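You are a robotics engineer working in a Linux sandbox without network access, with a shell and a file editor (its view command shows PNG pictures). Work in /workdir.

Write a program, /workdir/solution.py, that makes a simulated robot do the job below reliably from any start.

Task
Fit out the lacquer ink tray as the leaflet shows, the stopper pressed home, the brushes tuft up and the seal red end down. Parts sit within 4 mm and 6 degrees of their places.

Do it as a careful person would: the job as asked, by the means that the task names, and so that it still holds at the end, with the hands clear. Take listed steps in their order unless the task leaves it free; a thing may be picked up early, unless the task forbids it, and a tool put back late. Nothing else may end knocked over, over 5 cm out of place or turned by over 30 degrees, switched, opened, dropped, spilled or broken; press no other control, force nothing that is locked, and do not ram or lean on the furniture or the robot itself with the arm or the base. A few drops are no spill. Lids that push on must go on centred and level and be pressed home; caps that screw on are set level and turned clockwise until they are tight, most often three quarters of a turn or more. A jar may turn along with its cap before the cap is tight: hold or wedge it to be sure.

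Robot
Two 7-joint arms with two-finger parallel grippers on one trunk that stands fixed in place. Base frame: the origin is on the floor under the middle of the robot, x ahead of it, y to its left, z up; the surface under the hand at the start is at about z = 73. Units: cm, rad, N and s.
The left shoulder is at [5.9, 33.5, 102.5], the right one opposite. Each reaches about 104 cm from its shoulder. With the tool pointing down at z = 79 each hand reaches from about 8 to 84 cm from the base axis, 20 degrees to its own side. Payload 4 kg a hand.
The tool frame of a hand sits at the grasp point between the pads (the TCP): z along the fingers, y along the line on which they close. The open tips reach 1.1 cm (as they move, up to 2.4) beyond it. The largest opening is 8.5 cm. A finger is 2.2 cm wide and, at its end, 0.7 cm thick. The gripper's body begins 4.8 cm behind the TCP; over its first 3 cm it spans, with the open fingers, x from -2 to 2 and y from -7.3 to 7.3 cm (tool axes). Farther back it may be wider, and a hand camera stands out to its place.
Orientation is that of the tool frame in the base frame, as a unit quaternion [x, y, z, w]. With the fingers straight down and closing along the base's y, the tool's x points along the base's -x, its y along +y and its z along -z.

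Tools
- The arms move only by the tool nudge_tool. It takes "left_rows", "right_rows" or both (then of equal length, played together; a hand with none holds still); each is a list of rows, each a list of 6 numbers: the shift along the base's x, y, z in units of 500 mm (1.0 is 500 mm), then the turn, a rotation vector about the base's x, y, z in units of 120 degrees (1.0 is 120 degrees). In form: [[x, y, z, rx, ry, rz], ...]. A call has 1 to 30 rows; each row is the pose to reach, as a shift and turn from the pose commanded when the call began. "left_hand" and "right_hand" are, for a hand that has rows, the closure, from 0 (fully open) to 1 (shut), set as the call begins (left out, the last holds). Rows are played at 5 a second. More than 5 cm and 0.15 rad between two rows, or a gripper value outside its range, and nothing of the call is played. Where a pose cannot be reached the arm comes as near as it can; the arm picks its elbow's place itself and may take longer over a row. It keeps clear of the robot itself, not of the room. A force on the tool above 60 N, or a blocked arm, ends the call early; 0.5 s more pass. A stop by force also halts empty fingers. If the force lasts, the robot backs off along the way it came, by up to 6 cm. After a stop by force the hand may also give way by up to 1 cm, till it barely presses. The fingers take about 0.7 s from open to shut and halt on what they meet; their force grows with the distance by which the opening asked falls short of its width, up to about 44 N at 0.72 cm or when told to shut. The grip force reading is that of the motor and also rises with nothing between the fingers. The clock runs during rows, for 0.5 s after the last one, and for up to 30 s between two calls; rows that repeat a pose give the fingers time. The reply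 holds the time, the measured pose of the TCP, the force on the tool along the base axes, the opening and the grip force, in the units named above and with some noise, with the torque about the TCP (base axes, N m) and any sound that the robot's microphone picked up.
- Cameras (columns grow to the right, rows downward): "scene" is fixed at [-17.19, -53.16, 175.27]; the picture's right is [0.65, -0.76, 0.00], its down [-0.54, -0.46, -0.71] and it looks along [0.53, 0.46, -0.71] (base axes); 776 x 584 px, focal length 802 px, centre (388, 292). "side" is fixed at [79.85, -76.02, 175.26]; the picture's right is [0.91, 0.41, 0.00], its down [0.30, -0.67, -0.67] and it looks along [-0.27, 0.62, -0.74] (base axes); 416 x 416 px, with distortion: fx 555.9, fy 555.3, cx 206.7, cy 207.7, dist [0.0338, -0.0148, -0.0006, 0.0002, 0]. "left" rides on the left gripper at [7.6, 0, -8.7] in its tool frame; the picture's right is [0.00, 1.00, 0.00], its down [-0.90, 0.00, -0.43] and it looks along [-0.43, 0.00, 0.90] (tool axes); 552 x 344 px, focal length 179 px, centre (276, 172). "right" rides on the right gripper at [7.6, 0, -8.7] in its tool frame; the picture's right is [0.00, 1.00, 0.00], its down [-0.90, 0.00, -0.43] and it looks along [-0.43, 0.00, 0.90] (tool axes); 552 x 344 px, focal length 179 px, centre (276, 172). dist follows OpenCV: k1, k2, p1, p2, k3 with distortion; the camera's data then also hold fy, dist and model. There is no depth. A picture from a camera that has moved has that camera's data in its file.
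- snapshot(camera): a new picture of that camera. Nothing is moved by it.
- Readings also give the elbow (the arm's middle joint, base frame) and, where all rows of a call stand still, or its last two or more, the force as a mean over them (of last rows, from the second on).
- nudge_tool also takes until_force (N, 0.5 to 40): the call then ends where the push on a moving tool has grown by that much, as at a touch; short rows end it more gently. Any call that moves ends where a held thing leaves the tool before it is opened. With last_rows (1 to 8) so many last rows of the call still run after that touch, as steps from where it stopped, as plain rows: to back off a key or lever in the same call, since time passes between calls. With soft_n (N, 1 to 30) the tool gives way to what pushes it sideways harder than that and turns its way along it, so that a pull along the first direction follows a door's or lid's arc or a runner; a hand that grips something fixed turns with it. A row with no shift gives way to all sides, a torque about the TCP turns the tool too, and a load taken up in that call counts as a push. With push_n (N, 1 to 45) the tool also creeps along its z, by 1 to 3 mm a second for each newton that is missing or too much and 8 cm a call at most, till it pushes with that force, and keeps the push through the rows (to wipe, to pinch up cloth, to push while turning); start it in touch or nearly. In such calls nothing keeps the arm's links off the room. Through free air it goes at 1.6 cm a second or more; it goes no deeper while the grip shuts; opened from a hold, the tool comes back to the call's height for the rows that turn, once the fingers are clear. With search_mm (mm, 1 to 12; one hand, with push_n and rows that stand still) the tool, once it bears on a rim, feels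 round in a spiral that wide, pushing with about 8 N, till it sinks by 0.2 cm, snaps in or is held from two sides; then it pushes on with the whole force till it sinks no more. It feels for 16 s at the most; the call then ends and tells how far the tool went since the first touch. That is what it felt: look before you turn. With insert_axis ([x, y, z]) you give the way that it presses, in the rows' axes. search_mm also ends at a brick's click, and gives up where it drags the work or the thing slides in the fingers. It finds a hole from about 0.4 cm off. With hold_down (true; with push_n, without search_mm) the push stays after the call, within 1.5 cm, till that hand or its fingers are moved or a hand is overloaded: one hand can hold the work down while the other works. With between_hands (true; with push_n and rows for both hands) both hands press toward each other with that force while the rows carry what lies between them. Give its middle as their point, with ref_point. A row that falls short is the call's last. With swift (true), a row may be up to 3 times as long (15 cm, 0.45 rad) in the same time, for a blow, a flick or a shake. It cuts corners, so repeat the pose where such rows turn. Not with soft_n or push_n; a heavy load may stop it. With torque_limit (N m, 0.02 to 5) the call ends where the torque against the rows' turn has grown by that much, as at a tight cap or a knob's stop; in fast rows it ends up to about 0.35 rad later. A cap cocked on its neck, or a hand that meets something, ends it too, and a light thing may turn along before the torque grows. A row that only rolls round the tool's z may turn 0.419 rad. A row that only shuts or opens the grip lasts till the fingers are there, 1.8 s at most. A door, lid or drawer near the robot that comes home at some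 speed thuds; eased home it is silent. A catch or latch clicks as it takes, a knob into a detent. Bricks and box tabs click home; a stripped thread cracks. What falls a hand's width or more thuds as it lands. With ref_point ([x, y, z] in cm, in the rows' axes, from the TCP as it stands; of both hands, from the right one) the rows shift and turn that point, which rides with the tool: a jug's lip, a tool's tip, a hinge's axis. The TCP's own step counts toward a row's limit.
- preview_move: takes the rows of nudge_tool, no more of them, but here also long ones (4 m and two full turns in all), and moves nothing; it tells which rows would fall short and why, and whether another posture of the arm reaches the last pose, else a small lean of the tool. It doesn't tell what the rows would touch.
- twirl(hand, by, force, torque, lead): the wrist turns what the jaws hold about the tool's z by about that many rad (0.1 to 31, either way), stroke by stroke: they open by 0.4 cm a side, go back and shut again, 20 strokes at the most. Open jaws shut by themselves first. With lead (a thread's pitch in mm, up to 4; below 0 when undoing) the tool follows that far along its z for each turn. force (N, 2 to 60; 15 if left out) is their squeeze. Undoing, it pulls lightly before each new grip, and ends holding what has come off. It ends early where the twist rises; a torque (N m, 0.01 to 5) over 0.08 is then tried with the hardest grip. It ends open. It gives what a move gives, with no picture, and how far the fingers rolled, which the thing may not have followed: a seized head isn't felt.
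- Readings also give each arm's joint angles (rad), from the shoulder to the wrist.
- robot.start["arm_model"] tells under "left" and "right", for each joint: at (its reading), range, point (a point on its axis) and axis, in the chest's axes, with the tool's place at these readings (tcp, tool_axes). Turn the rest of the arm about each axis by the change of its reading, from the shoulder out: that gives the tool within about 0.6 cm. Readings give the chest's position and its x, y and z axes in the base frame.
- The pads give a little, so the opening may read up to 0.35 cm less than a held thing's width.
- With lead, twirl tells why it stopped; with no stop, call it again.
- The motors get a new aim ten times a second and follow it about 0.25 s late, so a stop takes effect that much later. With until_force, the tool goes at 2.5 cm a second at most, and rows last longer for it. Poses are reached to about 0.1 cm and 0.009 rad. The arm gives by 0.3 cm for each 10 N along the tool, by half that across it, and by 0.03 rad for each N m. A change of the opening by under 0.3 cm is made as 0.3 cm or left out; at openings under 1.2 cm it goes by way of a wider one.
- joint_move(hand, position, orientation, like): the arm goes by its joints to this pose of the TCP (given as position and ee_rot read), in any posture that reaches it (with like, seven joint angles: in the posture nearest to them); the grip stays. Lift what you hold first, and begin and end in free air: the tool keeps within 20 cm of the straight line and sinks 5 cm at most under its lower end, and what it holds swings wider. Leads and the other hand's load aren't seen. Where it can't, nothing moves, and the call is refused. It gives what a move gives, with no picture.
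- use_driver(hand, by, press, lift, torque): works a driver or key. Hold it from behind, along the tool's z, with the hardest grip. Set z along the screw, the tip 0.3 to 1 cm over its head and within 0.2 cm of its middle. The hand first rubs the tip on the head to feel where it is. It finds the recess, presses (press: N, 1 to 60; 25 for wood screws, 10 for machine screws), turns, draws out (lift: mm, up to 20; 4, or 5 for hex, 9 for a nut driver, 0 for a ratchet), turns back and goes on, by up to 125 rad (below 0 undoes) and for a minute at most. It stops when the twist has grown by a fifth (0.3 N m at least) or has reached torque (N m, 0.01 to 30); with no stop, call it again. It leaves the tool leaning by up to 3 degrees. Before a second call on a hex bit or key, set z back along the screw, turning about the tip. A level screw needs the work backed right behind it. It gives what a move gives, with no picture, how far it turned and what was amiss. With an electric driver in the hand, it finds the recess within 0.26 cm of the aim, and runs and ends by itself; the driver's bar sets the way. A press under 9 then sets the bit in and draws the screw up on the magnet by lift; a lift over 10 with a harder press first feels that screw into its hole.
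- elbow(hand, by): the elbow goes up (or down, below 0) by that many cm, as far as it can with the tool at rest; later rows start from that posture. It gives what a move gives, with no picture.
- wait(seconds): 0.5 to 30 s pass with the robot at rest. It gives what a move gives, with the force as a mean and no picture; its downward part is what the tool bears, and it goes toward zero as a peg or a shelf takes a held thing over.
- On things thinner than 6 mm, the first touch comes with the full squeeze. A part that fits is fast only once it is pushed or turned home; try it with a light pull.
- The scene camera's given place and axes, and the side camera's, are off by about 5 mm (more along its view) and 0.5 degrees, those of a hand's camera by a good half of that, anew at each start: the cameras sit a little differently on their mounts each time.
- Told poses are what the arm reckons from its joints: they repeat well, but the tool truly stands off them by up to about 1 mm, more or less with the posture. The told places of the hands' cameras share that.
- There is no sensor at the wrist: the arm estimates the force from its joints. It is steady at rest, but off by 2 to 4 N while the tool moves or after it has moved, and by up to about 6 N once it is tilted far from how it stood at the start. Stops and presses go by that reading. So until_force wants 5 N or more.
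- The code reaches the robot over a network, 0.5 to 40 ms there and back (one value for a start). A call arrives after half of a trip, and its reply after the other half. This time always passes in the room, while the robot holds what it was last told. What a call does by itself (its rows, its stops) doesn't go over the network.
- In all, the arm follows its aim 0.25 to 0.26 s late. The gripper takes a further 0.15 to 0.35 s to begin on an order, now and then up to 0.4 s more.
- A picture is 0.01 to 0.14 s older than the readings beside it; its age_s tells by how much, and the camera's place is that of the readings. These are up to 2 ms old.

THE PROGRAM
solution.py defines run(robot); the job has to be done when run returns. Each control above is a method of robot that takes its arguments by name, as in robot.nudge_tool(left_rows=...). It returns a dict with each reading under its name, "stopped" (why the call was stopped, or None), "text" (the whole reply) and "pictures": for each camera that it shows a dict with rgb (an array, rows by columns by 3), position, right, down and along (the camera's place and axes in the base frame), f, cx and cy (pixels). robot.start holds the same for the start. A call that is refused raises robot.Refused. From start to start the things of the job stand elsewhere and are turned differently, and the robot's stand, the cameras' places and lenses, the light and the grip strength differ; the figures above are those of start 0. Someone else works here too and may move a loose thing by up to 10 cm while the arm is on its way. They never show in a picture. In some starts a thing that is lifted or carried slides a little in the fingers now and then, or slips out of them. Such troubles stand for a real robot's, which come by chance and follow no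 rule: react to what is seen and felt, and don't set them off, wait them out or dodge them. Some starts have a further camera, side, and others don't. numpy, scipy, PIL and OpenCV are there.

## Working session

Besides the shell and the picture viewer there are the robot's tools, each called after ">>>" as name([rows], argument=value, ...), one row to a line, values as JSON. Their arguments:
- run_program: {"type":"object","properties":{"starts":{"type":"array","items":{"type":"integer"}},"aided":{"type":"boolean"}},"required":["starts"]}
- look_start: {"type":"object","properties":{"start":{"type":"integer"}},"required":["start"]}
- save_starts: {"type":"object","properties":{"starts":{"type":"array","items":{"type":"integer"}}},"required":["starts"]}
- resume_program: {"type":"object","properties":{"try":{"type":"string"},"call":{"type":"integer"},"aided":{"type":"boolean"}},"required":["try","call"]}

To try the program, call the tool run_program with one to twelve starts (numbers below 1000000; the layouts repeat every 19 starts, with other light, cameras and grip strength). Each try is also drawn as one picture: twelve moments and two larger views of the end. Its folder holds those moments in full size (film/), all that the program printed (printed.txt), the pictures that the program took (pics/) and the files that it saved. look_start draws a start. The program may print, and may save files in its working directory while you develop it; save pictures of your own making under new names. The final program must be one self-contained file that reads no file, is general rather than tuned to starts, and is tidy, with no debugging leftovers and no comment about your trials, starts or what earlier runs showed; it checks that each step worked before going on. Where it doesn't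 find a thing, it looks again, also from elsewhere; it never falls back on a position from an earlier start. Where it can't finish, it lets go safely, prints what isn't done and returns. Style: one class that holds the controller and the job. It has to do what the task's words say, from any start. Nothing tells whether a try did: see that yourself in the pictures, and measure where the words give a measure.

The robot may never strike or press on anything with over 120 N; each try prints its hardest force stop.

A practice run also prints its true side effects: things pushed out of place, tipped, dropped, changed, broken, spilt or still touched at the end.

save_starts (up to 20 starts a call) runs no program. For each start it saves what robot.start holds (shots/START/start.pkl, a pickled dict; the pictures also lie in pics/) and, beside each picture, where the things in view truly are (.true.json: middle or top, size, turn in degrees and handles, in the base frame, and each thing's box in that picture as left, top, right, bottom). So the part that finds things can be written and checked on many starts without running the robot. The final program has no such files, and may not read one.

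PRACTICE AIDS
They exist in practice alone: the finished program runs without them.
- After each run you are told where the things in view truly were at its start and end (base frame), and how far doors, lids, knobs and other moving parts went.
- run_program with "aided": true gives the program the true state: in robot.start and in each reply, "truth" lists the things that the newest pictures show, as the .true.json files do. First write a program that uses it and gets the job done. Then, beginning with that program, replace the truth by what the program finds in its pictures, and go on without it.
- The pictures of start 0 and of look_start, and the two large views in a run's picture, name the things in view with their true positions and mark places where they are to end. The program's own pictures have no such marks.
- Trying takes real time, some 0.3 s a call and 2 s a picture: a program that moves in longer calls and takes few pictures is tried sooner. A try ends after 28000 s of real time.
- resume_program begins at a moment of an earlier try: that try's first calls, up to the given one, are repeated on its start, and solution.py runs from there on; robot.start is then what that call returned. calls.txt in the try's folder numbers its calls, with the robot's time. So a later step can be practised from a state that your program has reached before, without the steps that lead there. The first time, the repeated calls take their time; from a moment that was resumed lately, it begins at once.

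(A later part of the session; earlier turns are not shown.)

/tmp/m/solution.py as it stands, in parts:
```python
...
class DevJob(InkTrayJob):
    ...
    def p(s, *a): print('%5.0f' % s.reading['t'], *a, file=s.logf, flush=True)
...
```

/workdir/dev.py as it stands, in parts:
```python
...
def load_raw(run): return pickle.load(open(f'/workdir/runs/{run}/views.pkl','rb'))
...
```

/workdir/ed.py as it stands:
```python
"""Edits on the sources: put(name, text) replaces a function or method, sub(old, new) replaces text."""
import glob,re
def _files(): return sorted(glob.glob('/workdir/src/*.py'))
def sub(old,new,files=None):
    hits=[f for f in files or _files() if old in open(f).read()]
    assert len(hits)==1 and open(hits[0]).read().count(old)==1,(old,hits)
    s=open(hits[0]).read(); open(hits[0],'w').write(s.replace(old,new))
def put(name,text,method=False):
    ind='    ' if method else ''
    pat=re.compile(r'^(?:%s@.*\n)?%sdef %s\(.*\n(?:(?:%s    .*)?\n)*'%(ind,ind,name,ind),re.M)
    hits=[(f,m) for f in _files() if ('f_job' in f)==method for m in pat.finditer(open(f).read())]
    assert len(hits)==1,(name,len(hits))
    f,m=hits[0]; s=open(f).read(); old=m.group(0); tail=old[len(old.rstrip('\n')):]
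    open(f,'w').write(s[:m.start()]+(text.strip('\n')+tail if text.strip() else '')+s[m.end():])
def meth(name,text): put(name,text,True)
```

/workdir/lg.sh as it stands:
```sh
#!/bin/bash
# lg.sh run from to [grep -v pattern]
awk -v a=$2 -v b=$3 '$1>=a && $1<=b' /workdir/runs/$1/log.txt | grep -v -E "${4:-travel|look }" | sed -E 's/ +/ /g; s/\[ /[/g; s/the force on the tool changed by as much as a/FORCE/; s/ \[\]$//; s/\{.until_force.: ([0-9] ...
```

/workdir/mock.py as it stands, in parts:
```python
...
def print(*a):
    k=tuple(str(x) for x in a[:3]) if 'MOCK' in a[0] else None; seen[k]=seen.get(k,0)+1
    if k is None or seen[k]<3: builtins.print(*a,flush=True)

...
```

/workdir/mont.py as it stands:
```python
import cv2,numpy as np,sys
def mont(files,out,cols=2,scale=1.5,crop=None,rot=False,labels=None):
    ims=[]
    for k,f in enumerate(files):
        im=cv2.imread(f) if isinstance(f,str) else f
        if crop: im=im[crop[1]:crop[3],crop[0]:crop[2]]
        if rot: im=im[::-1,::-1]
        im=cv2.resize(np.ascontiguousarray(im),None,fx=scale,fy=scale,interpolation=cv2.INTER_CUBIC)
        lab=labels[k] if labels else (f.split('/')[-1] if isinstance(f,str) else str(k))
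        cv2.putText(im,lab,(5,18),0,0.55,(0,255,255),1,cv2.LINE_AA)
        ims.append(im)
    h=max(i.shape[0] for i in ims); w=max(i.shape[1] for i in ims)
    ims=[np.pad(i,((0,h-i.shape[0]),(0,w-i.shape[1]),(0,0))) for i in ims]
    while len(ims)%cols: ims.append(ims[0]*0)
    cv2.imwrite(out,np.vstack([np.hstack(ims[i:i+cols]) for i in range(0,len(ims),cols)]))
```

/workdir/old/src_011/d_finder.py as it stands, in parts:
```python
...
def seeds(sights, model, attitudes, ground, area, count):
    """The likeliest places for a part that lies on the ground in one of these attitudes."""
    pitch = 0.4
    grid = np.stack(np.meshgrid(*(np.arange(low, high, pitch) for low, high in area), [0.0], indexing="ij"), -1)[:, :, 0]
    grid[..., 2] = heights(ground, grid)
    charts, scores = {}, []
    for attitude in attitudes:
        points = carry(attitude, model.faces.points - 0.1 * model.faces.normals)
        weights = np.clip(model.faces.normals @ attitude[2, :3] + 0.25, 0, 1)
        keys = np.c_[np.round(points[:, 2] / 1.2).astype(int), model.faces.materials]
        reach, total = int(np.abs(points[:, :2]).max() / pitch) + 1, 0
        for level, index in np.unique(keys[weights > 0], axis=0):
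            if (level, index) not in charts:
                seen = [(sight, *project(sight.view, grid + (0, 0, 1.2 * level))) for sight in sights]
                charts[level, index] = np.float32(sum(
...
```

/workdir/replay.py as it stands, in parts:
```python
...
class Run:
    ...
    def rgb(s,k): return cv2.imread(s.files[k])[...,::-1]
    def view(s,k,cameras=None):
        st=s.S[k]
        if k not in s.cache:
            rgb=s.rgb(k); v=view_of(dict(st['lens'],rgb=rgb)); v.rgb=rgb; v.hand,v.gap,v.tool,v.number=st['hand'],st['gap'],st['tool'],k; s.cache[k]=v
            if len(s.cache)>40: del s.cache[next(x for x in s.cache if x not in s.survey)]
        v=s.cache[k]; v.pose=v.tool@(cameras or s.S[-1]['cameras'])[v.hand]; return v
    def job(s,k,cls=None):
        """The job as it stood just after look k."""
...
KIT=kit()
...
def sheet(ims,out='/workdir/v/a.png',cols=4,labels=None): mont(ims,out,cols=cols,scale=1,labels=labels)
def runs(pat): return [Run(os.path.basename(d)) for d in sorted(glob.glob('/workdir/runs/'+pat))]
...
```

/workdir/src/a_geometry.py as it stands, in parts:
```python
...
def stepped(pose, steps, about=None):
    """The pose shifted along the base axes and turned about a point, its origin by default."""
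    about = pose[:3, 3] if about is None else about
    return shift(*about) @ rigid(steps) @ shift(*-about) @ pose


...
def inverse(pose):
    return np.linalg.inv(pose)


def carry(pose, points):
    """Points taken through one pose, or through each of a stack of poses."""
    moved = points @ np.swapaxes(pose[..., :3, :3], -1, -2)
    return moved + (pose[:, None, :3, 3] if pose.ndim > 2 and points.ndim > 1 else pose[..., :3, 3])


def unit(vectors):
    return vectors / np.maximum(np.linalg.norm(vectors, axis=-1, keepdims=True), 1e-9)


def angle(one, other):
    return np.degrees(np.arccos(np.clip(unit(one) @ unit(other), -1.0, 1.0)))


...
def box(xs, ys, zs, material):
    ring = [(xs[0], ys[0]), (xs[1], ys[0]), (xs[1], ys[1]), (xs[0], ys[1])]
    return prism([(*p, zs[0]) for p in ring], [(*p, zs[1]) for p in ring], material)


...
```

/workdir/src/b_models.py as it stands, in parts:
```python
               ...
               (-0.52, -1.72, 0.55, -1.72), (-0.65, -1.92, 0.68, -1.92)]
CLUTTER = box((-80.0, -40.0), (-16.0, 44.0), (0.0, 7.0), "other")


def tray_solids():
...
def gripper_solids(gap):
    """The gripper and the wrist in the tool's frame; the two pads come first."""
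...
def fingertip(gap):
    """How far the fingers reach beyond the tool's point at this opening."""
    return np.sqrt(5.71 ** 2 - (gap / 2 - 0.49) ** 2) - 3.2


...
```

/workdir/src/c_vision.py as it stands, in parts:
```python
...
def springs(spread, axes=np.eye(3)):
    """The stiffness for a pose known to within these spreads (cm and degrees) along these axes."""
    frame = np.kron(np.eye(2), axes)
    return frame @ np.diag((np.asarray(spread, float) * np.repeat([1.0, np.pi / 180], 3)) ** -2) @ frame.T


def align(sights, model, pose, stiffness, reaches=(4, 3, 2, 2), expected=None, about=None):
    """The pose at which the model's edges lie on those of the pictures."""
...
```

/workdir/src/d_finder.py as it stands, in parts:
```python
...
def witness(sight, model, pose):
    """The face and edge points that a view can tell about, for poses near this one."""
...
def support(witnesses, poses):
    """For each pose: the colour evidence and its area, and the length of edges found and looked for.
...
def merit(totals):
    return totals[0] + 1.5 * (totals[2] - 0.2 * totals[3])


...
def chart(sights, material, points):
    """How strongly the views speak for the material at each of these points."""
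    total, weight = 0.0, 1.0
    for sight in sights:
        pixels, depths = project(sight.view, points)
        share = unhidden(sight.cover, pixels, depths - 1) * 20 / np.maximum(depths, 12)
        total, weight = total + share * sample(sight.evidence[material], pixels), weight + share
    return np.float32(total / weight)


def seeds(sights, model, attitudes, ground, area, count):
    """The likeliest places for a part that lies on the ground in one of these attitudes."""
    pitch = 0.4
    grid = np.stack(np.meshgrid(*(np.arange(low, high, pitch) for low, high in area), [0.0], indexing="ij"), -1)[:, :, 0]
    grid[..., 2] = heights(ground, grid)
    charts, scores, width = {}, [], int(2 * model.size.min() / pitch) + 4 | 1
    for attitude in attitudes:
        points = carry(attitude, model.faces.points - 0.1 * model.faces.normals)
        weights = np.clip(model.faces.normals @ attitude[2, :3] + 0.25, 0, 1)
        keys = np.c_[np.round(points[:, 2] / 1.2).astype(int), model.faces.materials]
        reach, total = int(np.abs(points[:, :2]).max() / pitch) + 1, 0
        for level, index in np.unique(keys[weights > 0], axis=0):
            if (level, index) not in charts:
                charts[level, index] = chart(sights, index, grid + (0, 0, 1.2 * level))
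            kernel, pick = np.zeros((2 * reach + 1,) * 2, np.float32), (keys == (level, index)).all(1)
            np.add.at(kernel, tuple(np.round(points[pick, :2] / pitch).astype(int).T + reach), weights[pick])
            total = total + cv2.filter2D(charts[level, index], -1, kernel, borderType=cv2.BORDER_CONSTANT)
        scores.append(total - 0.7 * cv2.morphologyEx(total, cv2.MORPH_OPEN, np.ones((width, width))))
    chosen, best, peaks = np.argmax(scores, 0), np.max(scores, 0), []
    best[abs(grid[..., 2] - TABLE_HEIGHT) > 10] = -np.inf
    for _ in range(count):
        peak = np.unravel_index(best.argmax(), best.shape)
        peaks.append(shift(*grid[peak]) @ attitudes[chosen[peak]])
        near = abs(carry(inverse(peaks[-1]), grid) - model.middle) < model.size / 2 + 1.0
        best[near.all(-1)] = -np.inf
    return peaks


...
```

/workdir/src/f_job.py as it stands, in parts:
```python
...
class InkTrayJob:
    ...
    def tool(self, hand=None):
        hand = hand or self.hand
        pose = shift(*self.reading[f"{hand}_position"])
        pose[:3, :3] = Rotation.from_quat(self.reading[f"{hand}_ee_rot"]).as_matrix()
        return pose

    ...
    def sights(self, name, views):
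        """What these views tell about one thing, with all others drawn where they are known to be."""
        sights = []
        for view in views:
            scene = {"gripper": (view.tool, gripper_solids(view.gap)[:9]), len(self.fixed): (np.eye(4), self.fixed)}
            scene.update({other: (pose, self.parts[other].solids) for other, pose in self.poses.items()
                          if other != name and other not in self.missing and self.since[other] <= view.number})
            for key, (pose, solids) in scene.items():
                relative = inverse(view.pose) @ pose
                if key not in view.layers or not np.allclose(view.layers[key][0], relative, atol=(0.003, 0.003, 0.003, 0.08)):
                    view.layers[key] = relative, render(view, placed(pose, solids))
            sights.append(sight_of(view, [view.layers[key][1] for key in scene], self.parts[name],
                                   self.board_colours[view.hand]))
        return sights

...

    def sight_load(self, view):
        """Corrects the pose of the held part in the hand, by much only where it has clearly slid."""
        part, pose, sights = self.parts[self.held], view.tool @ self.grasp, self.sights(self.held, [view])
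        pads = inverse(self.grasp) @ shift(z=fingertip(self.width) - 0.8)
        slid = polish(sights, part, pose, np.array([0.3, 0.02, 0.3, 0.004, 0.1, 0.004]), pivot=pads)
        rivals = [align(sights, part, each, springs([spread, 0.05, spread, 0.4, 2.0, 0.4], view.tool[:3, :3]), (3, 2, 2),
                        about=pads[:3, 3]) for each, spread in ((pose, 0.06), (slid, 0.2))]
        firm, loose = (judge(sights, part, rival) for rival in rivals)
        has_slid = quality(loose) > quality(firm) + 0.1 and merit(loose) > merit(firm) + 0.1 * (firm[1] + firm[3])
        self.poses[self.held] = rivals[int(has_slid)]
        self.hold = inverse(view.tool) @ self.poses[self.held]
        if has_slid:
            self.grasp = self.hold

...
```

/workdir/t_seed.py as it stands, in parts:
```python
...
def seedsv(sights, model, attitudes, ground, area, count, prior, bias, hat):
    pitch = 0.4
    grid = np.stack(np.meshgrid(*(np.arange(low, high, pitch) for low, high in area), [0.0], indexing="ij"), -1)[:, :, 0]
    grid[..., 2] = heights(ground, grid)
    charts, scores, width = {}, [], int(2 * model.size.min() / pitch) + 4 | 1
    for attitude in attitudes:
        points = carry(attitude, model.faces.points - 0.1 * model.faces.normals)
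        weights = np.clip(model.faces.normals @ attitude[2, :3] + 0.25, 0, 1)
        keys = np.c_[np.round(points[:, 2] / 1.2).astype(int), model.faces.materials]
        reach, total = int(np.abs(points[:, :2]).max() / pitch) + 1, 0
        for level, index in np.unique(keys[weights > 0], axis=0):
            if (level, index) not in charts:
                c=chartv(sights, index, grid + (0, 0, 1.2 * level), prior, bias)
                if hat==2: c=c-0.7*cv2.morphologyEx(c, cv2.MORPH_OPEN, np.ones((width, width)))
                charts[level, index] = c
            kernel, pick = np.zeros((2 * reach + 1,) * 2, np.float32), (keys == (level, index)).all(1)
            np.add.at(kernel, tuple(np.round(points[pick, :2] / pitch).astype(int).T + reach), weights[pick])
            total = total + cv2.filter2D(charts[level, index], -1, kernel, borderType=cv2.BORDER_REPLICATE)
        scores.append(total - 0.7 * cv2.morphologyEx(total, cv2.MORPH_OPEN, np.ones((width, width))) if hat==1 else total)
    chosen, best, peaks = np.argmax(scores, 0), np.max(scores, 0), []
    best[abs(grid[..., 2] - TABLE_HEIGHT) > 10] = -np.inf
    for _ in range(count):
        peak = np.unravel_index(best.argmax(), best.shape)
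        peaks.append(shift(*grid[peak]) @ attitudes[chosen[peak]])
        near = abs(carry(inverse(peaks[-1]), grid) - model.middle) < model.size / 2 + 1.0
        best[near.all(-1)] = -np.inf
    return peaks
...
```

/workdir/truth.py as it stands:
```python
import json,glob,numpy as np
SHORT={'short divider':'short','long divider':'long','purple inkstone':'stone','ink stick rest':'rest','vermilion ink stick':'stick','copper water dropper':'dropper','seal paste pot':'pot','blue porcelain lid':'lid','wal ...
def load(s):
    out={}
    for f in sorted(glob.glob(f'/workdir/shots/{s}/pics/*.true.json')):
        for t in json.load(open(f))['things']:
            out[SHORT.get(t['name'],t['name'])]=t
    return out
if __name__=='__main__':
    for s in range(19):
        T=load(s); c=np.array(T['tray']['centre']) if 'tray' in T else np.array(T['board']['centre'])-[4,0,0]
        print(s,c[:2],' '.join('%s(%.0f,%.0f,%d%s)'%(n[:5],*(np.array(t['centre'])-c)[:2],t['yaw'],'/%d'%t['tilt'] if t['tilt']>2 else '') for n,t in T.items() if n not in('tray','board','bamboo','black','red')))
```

View /workdir/v/a.png

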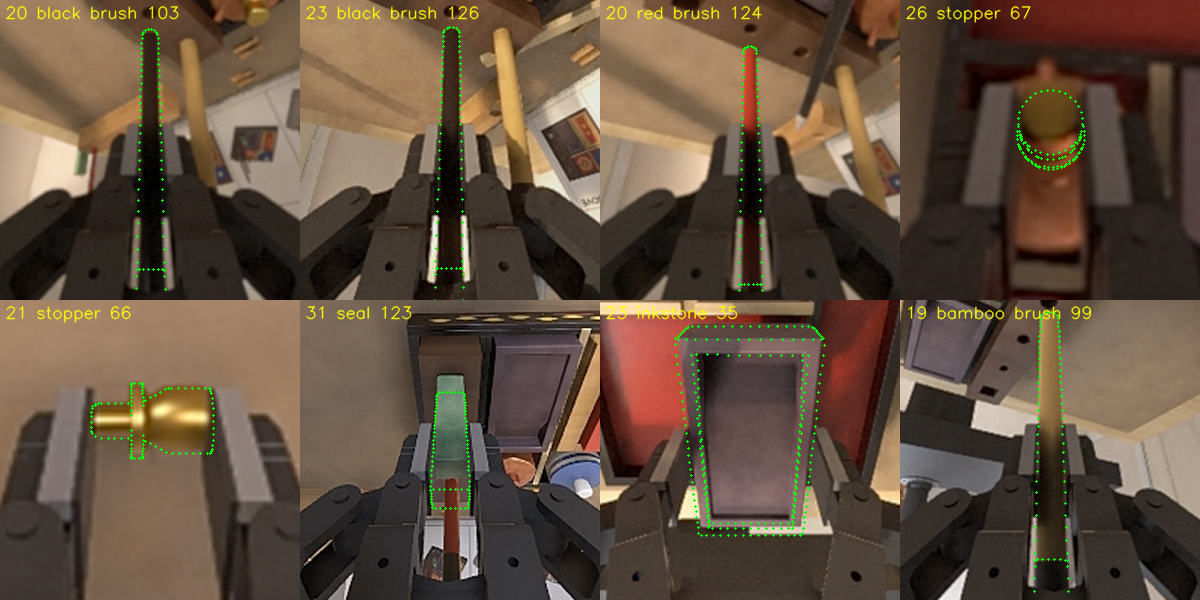

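```bash
cd /workdir && cat > /tmp/e.py <<'E'
from ed import *
sub('''    """How strongly the views speak for the material at each of these points."""
    total, weight = 0.0, 1.0''','''    """How strongly the views speak for the material at each of these points; where none shows it, they don't."""
    total, weight = -1.0, 1.0''')
sub('''    return np.float32(total / weight)''','''    return np.float32(np.maximum(total / weight, -0.7))''')
sub('''    charts, scores, width = {}, [], int(2 * model.size.min() / pitch) + 4 | 1
''','''    charts, scores = {}, []
''')
sub('''kernel, borderType=cv2.BORDER_CONSTANT)
        scores.append(total - 0.7 * cv2.morphologyEx(total, cv2.MORPH_OPEN, np.ones((width, width))))''','''kernel, borderType=cv2.BORDER_REPLICATE)
        scores.append(total)''')
sub('''CLUTTER = box((-80.0, -40.0), (-16.0, 44.0), (0.0, 7.0), "other")
''','''CLUTTER = box((-80.0, -40.0), (-16.0, 44.0), (0.0, 7.0), "other")
FINGER_SHADE = box((-1.1, 1.1), (-0.7, 0.7), (-6.0, 2.3), "gripper")
''')
sub('''            scene = {"gripper": (view.tool, gripper_solids(view.gap)[:9]), len(self.fixed): (np.eye(4), self.fixed)}
''','''            gripper = gripper_solids(view.gap)[:9] + ([FINGER_SHADE] if view.gap < 1.25 else [])
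            scene = {"gripper": (view.tool, gripper), len(self.fixed): (np.eye(4), self.fixed)}
''')
meth('sight_load','''
    def sight_load(self, view, may_slide=True):
        """Corrects the pose of the held part, which can slide down between the pads and swivel on them."""
        part, pose, sights = self.parts[self.held], view.tool @ self.grasp, self.sights(self.held, [view])
        pads, axis = carry(view.tool, np.array([0.0, 0.0, fingertip(self.width) - 0.8])), view.tool[:3, 1]
        slides, swivels = (grid.ravel() for grid in np.meshgrid(np.arange(0.0, 2.5 if may_slide else 0.05, 0.08),
                                                                np.linspace(-1.0, 1.0, 21) ** 3))
        steps = np.c_[np.outer(slides, unit(axis * axis[2] - (0, 0, 1))), np.outer(swivels * 1.5 / part.size.max(), axis)]
        trials = stepped(pose, steps, pads)
        totals = support([witness(sights[0], part, pose)], trials)
        scores = merit(totals) / (totals[1] + totals[3] + 1).mean() - SL * (slides > 0) - SW * abs(swivels)
        best = scores.argmax()
        self.dbg = slides[best], np.degrees(swivels[best] * 1.5 / part.size.max()), scores[best] - scores[(slides == 0) & (swivels == 0)][0]
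        self.poses[self.held] = align(sights, part, trials[best], springs([0.06, 0.05, 0.06, 0.4, 2.0, 0.4], view.tool[:3, :3]),
                                      (3, 2, 2), about=carry(inverse(trials[best]), pads))
        self.hold = inverse(view.tool) @ self.poses[self.held]
        if slides[best] > 0.2:
            self.grasp = inverse(view.tool) @ trials[best]
''')
E
./py /tmp/e.py; cat > t_load.py <<'E'
from replay import *
import dev
from multiprocessing import Pool
dev.SL,dev.SW=float(sys.argv[1]),float(sys.argv[2])
def one(name):
    r=Run(name); out=[]
    for k,st in enumerate(r.S):
        if not st['held']: continue
        first=k
        while r.S[first-1]['held']: first-=1
        if k-first>2: continue
        n=st['held']; t=st['truth'].get(n); j=r.job(k); j.grasp=r.S[first]['grasp']; v=r.view(k,st['cameras']); p0=v.tool@j.grasp
        j.sight_load(v); e0,e1=[carry(p,KIT[n].middle)-t['centre'] for p in (p0,j.poses[n])]
        if j.dbg[0]>0 or abs(j.dbg[1])>1.5 or np.linalg.norm(e1)>.27 or np.linalg.norm(e0)>.35:
            out.append('%s %-8s %d+%d was %s now %s t%.0f/%d | s %.2f p %.1f gain %.2f'%(name[-2:],n[:8],first,k-first,e0,e1,angle(j.poses[n][:3,2],np.array([0,0,1.])),t['tilt'],*j.dbg))
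    return '\n'.join(out)
with Pool(2) as p:
    for x in p.imap(one,[os.path.basename(d) for d in sorted(glob.glob('runs/'+sys.argv[3]))]): print(x,flush=True)
E
time ./py t_load.py 0.02 0.2 '011*'
```

```text
19 long div 25+1 was [ 0.02 -0.04 -0.09] now [-0.01 -0.01 -0.16] t0/1 | s 0.08 p -0.0 gain 0.01
19 dropper  48+0 was [ 0.01 -0.06  0.01] now [ 0.02  0.05 -0.11] t2/0 | s 0.16 p -2.1 gain 0.01
19 lid      53+0 was [ 0.01 -0.07  0.06] now [ 0.02 -0.04 -0.06] t2/1 | s 0.16 p 3.6 gain 0.09
19 stopper  80+0 was [-0.05 -0.16  0.06] now [-0.03 -0.16  0.1 ] t89/86 | s 0.00 p 2.3 gain 0.03
19 stopper  83+0 was [ 0.07 -0.11  0.06] now [ 0.07 -0.12 -0.1 ] t86/87 | s 0.16 p 0.0 gain 0.03
19 stopper  86+0 was [ 0.09 -0.1  -0.05] now [ 0.12 -0.09 -0.01] t86/76 | s 0.00 p -4.5 gain 0.02
19 ink stic 89+0 was [-0.03 -0.08  0.04] now [-0.1  -0.08 -0.23] t1/1 | s 0.32 p -0.0 gain 0.01
19 ink stic 89+1 was [-0.08 -0.06 -0.01] now [-0.09 -0.06 -0.17] t0/1 | s 0.16 p 0.0 gain 0.02
19 bamboo b 99+0 was [-0.17 -0.2  -0.09] now [-0.18 -0.19 -0.09] t1/1 | s 0.00 p 0.0 gain 0.00
19 bamboo b 99+1 was [-0.18 -0.17 -0.01] now [-0.16 -0.16 -2.41] t0/0 | s 2.40 p 0.0 gain 0.01
19 seal     119+0 was [ 0.09 -0.05 -0.02] now [ 0.12 -0.03 -0.07] t0/1 | s 0.08 p 0.9 gain 0.11
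19 seal     119+1 was [ 0.06 -0.04 -0.08] now [ 0.08 -0.02 -0.12] t0/1 | s 0.08 p 0.0 gain 0.02
20 long div 25+0 was [ 0.04 -0.08  0.02] now [ 0.09 -0.09 -0.12] t2/0 | s 0.16 p -0.0 gain 0.03
20 rest     35+0 was [ 0.06 -0.05  0.24] now [ 0.06 -0.12  0.26] t0/1 | s 0.00 p 0.0 gain 0.00
20 dropper  66+0 was [-0.    0.04  0.06] now [-0.01  0.22  0.13] t3/1 | s 0.00 p -3.6 gain 0.07
20 dropper  66+1 was [-0.03  0.05  0.11] now [-0.03  0.23  0.14] t0/2 | s 0.00 p -3.6 gain 0.05
20 lid      71+0 was [ 0.07 -0.17  0.08] now [ 0.02 -0.13  0.06] t1/1 | s 0.08 p 0.4 gain 0.03
20 lid      71+1 was [ 0.06 -0.15  0.05] now [ 0.   -0.11 -0.09] t3/1 | s 0.16 p 0.4 gain 0.03
20 stopper  76+0 was [-0.03 -0.03  0.15] now [-0.   -0.03  0.11] t0/2 | s 0.08 p 0.0 gain 0.10
20 stopper  76+1 was [-0.01 -0.07  0.11] now [-0.   -0.04  0.09] t2/2 | s 0.08 p -1.0 gain 0.05
20 ink stic 83+0 was [-0.22  0.   -0.1 ] now [-0.27  0.05 -0.11] t1/3 | s 0.08 p 0.7 gain 0.01
20 ink stic 83+1 was [-0.23 -0.03 -0.16] now [-0.26  0.02 -0.11] t1/3 | s 0.00 p 0.1 gain 0.00
20 stand    88+1 was [-0.08 -0.04  0.26] now [-0.1   0.03  0.28] t0/0 | s 0.00 p 0.1 gain 0.00
20 bamboo b 97+1 was [ 0.05 -0.12 -0.04] now [ 0.06 -0.12 -0.6 ] t0/1 | s 0.56 p -0.0 gain 0.01
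20 bamboo b 97+2 was [-0.04 -0.07 -0.05] now [-0.03 -0.07 -0.85] t0/1 | s 0.80 p 0.0 gain 0.04
20 black br 103+1 was [ 0.04 -0.05  0.19] now [ 0.06 -0.07 -2.29] t41/41 | s 2.48 p 0.3 gain 0.04
21 inkstone 30+0 was [ 0.05  0.07 -0.  ] now [-0.05  0.09 -0.13] t1/1 | s 0.16 p 0.5 gain 0.01
21 inkstone 30+1 was [ 0.1   0.03 -0.07] now [-0.01  0.06 -0.17] t1/1 | s 0.00 p 1.8 gain 0.02
21 pot      40+0 was [0.06 0.02 0.12] now [ 0.12  0.01 -0.04] t2/0 | s 0.24 p -3.5 gain 0.07
21 pot      40+1 was [-0.05 -0.03  0.1 ] now [-0.   -0.03 -0.06] t0/2 | s 0.24 p -3.5 gain 0.08
21 dropper  45+0 was [-0.05 -0.06  0.05] now [-0.04  0.04  0.02] t3/0 | s 0.00 p -2.1 gain 0.03
21 dropper  45+1 was [-0.04 -0.01  0.01] now [-0.03  0.08 -0.03] t0/2 | s 0.00 p -2.1 gain 0.01
21 stopper  66+0 was [ 0.05 -0.09  0.02] now [ 0.04 -0.08 -0.08] t86/90 | s 0.08 p 0.0 gain 0.03
21 stopper  69+0 was [ 0.1  -0.1  -0.01] now [ 0.06 -0.12 -0.1 ] t86/86 | s 0.08 p 0.0 gain 0.02
21 stopper  72+0 was [ 0.1  -0.   -0.03] now [ 0.15 -0.07  0.11] t86/76 | s 0.00 p -12.4 gain 0.03
21 ink stic 76+0 was [-0.02 -0.09  0.22] now [-0.04 -0.09 -0.04] t2/1 | s 0.24 p 0.0 gain 0.05
21 bamboo b 90+1 was [0.02 0.01 0.02] now [ 0.03  0.02 -0.62] t0/0 | s 0.64 p 0.0 gain 0.01
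21 black br 95+0 was [ 0.   -0.09 -0.08] now [-0.02 -0.1  -0.17] t2/0 | s 0.08 p -0.6 gain 0.06
21 black br 95+1 was [-0.03 -0.03 -0.03] now [-0.02 -0.01 -0.2 ] t3/1 | s 0.16 p 0.0 gain 0.10
21 red brus 121+1 was [-0.02 -0.01  0.08] now [-0.03  0.   -0.07] t1/0 | s 0.16 p 0.0 gain 0.08
21 seal     126+0 was [-0.03 -0.   -0.07] now [-0.01  0.02 -0.12] t1/0 | s 0.08 p -0.1 gain 0.05
23 inkstone 35+0 was [-0.02 -0.03  0.44] now [-0.03 -0.04 -0.03] t1/0 | s 0.40 p 0.2 gain 0.21
23 inkstone 35+1 was [-0.02  0.01  0.47] now [-0.03  0.    0.01] t1/1 | s 0.40 p 1.0 gain 0.27
23 pot      52+0 was [-0.01 -0.07  0.15] now [ 0.01 -0.07  0.04] t1/0 | s 0.16 p -0.4 gain 0.05
23 pot      52+1 was [-0.02 -0.07  0.17] now [ 0.   -0.08  0.06] t1/1 | s 0.16 p -2.1 gain 0.03
23 stopper  95+1 was [-0.08 -0.04  0.  ] now [-0.07 -0.06  0.03] t0/2 | s 0.00 p -2.3 gain 0.04
23 stand    107+2 was [-0.09  0.02 -0.09] now [-0.04  0.01 -0.33] t1/4 | s 0.32 p 0.0 gain 0.07
23 black br 126+0 was [ 0.05 -0.08  0.02] now [ 0.05 -0.07 -0.06] t1/0 | s 0.08 p -0.1 gain 0.07
23 black br 126+1 was [-0.04 -0.07  0.05] now [-0.02 -0.1  -2.27] t0/1 | s 2.32 p 0.0 gain 0.02
23 black br 126+2 was [ 0.05 -0.04  0.01] now [ 0.06 -0.04 -0.47] t1/1 | s 0.48 p 0.0 gain 0.04
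26 pot      40+0 was [-0.1   0.03  0.08] now [-0.07  0.05 -0.03] t3/0 | s 0.16 p -3.5 gain 0.03
26 pot      40+1 was [-0.09  0.06  0.03] now [-0.08  0.09 -0.04] t0/2 | s 0.08 p -1.1 gain 0.01
26 stopper  67+0 was [-0.04  0.06 -0.  ] now [-0.03 -0.05  0.04] t5/8 | s 0.00 p 4.5 gain 0.04
26 stopper  67+1 was [-0.06  0.09 -0.05] now [ 0.   -0.15  0.04] t5/15 | s 0.00 p 12.4 gain 0.15
26 stopper  67+2 was [-0.03 -0.02 -0.07] now [-0.04 -0.06 -0.05] t5/23 | s 0.00 p 2.3 gain 0.03
26 stopper  94+0 was [ 0.07 -0.1   0.12] now [-0.03 -0.08  0.36] t86/74 | s 0.00 p -18.5 gain 0.08
26 ink stic 103+1 was [ 0.    0.04 -0.13] now [ 0.06  0.04 -0.17] t1/4 | s 0.08 p -0.3 gain 0.02
26 stand    108+1 was [-0.02 -0.02  0.05] now [-0.04  0.02  0.02] t0/0 | s 0.08 p 0.0 gain 0.02
26 bamboo b 113+0 was [-0.02  0.08  0.18] now [-0.01  0.08  0.02] t1/0 | s 0.16 p 0.0 gain 0.03
26 black br 118+0 was [ 0.04 -0.07 -0.03] now [ 0.04 -0.06 -0.11] t1/0 | s 0.08 p 0.0 gain 0.07
26 black br 118+1 was [-0.01 -0.05  0.  ] now [ 0.02 -0.07 -1.84] t1/1 | s 1.84 p 0.0 gain 0.09
26 red brus 137+0 was [-0.04  0.03  0.08] now [-0.04  0.05 -0.  ] t1/0 | s 0.08 p 0.0 gain 0.04
26 red brus 137+1 was [-0.03  0.03 -0.01] now [-0.02  0.04 -0.08] t29/29 | s 0.08 p 0.0 gain 0.07
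31 long div 23+0 was [-0.07  0.01 -0.03] now [-0.02  0.03 -0.18] t2/1 | s 0.16 p 0.0 gain 0.04
31 long div 23+1 was [-0.01  0.01 -0.01] now [ 0.03  0.04 -0.08] t0/0 | s 0.08 p 0.0 gain 0.00
31 pot      38+1 was [ 0.05  0.   -0.01] now [ 0.02 -0.02 -0.07] t1/0 | s 0.08 p -0.1 gain 0.01
31 dropper  43+0 was [-0.03  0.08  0.08] now [-0.04  0.12 -0.08] t1/1 | s 0.16 p -0.4 gain 0.03
31 dropper  43+1 was [-0.03  0.03  0.06] now [-0.05  0.07 -0.1 ] t0/1 | s 0.16 p -0.4 gain 0.03
31 lid      48+0 was [ 0.01  0.06 -0.01] now [ 0.03  0.07 -0.04] t3/1 | s 0.00 p -3.6 gain 0.04
31 stopper  91+0 was [-0.1  -0.01  0.05] now [-0.08 -0.02  0.09] t88/86 | s 0.00 p 2.3 gain 0.01
31 stand    99+1 was [ 0.04 -0.02  0.04] now [ 0.03 -0.03 -0.02] t1/1 | s 0.16 p 0.0 gain 0.01
31 black br 110+0 was [ 0.11  0.17 -0.  ] now [ 0.12  0.16 -0.24] t1/0 | s 0.24 p 0.0 gain 0.10
31 black br 110+1 was [ 0.16  0.15 -0.03] now [ 0.17  0.16 -1.71] t1/0 | s 1.68 p 0.0 gain 0.06
31 seal     123+0 was [0.11 0.02 1.53] now [0.03 0.02 0.05] t2/3 | s 1.44 p 0.4 gain 0.65
31 seal     123+1 was [0.27 0.05 1.44] now [ 0.19  0.03 -0.24] t10/9 | s 1.68 p 3.0 gain 0.69
real	0m18.810s
user	0m33.239s
sys	0m1.107s
```

```bash
cd /workdir && cat > t_moves.py <<'E'
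from replay import *
for r in runs(sys.argv[1]):
    last={}; touched=set()
    for k,st in enumerate(r.S):
        if st['held']: touched.add(st['held'])
        for n,t in st['truth'].items():
            if n in last and n not in touched and np.linalg.norm(np.array(t['centre'])-last[n])>.5: print(r.name,k,st['t'],st['tag'],'doing',st['name'],'| moved',n,last[n],t['centre'],t['tilt'])
            last[n]=np.array(t['centre'])
E
./py t_moves.py '011*'; cat > /tmp/g.py <<'E'
from dev import *
for d in sorted(glob.glob('runs/00[578]*')):
    try: V=load_raw(d[5:])['views']
    except Exception as e: continue
    last={}
    for k,v in enumerate(V):
        for t in v['truth'] or []:
            n=t['name']
            if n in last and np.linalg.norm(np.array(t['centre'])-last[n])>.5 and '005' in d: print(d,k,v['tag'],n,last[n],t['centre'])
            last[n]=np.array(t['centre'])
E
./py /tmp/g.py
```

```text
011_start20 93 565.0 peek doing bamboo brush | moved bamboo brush [ 60.  -15.   83.8] [59.5, -14.5, 83.9] 5
011_start21 86 542.8 peek doing bamboo brush | moved bamboo brush [ 60.  -15.   83.8] [59.5, -15.4, 83.9] 4
011_start23 20 102.7 peek doing short divider | moved short divider [55.  -8.  74.6] [46.3, -6.2, 75.9] 7
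011_start23 29 159.2 peek doing long divider | moved long divider [ 60.3 -15.7  74.6] [53.0, -11.6, 75.6] 100
011_start23 39 224.7 approach doing rest | moved rest [35.  19.6 75.1] [36.0, 16.8, 75.1] 0
011_start23 108 684.5 insert doing stand | moved long divider [ 53.1 -11.5  75.6] [53.1, -11.4, 76.2] 91
011_start23 109 689.7 insert doing stand | moved long divider [ 53.1 -11.4  76.2] [53.2, -11.3, 75.6] 101
011_start23 110 696.7 attempt doing stand | moved long divider [ 53.2 -11.3  75.6] [53.3, -11.0, 76.3] 84
011_start23 113 714.1 insert doing stand | moved long divider [ 53.3 -11.   76.3] [53.4, -11.0, 75.5] 102
```

```bash
cd /workdir && W=170 ./lg.sh 011_start20 545 568 "XXX"; echo; W=170 ./lg.sh 011_start21 520 545 "XXX"; cat > /tmp/g.py <<'E'
from replay import *
ims=[]
for n,ks in (('20',(92,93)),('21',(85,86))):
    r=Run('011_start'+n)
    for k in ks: ims.append(r.rgb(k)[...,::-1].copy())
sheet(ims,cols=2)
E
./py /tmp/g.py
```

```text
 547 look 90 attempt l
 547 seat [0.54 0.53] [0.01 -0.17 0.06] [0.25 -0.17 -0.04] err [-0.11 0.1 -0.03] yaw -0.1 tilt 0.0/0
 547 seated stand True [0.89 0.89] misfit 0.45 err [-0.13 0.09 0.15] yaw 0.1 tilt 0.2/0
 547 === attempt bamboo brush
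 554 travel l [54.68 -14.99 89.65] [0.64 0. -0.77] miss [0.03 0.02 0.01] [-2. 2. -5.] q [0.84 0.84 -0.35 1.37 1.17 0.95 1.37] [1.09 0.88 1.4 ] c 0.1
 554 look 91 peek l
 554 track bamboo brush True [0.65 0.62 0.63 0.65] err [-0.05 -0.08 0.07] yaw 0.0 tilt 0.1/0
 561 travel l [60.13 -14.4 88.67] [-0.13 -0.48 -0.87] miss [-0.03 -0.07 0.05] [1. 2. -1.] q [0.31 1.11 -0.62 0.79 0.05 1.15 1.25] [-0.17 1.16 1.34] c 0.0
 561 look 92 approach l
 561 track bamboo brush False [0.72 0.45 0.24 0.72] err [-0.05 -0.08 0.07] yaw 0.0 tilt 0.1/0
 561 !! search bamboo brush
 565 travel l [57.59 -14.98 102.17] [0.34 0. -0.94] miss [0.08 0.04 -0.01] [-3. -1. 4.] q [0.7 0.91 -0.57 0.67 0.74 1.47 2.1 ] [0.61 1.44 2.14] c 0.0
 565 look 93 peek l

 522 look 83 attempt l
 522 seat [0.61 0.61] [-0.02 -0.03 -0.02] [-0.14 0.04 0.17] err [0.01 -0.03 -0.03] yaw -0.3 tilt 0.0/0
 522 seated stand True [0.85 0.85] misfit 0.28 err [-0.04 -0.06 0.02] yaw -0.4 tilt 0.4/0
 522 === attempt bamboo brush
 530 travel l [55.53 -14.69 89.42] [0.64 0. -0.77] miss [0.1 -0.03 -0.06] [-2. -4. -1.] q [1. 0.81 -0.02 1.37 0.91 0.78 1.51] [1.09 0.87 1.41] c 0.1
 530 look 84 peek l
 530 track bamboo brush True [0.72 0.66 0.71 0.72] err [-0.01 -0.02 0.03] yaw 0.0 tilt 0.0/0
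 532 !! swing bamboo brush
 532 from [55.48 -14.61 96.83] [0.64 -0. -0.77] [0.969, 0.721, -0.079, 1.299, 0.846, 0.902, 1.653] to [60.34 -14.41 88.63] [-0.25 -0.43 -0.87]
 537 joint l {} [60.33 -14.43 92.02] F [-1.6, 0.2, 1.0] gap 5.0 0.0
 539 travel l [60.34 -14.41 88.63] [-0.25 -0.43 -0.87] miss [-0.07 -0.07 -0.01] [-1. -4. 3.] q [0.43 1.24 -0.41 0.39 -0.14 1.51 1.54] [-0.18 1.5 1.55] c 0.0
 539 look 85 approach l
 539 track bamboo brush False [0.82 0.57 0.43 0.82] err [-0.01 -0.02 0.03] yaw 0.0 tilt 0.0/0
 539 !! search bamboo brush
 543 travel l [58.4 -14.71 101.63] [0.34 0. -0.94] miss [0.09 0.08 0.1 ] [2. 3. -2.] q [0.76 0.88 -0.29 0.69 0.51 1.39 2.17] [0.61 1.43 2.15] c 0.0
 543 look 86 peek l
```

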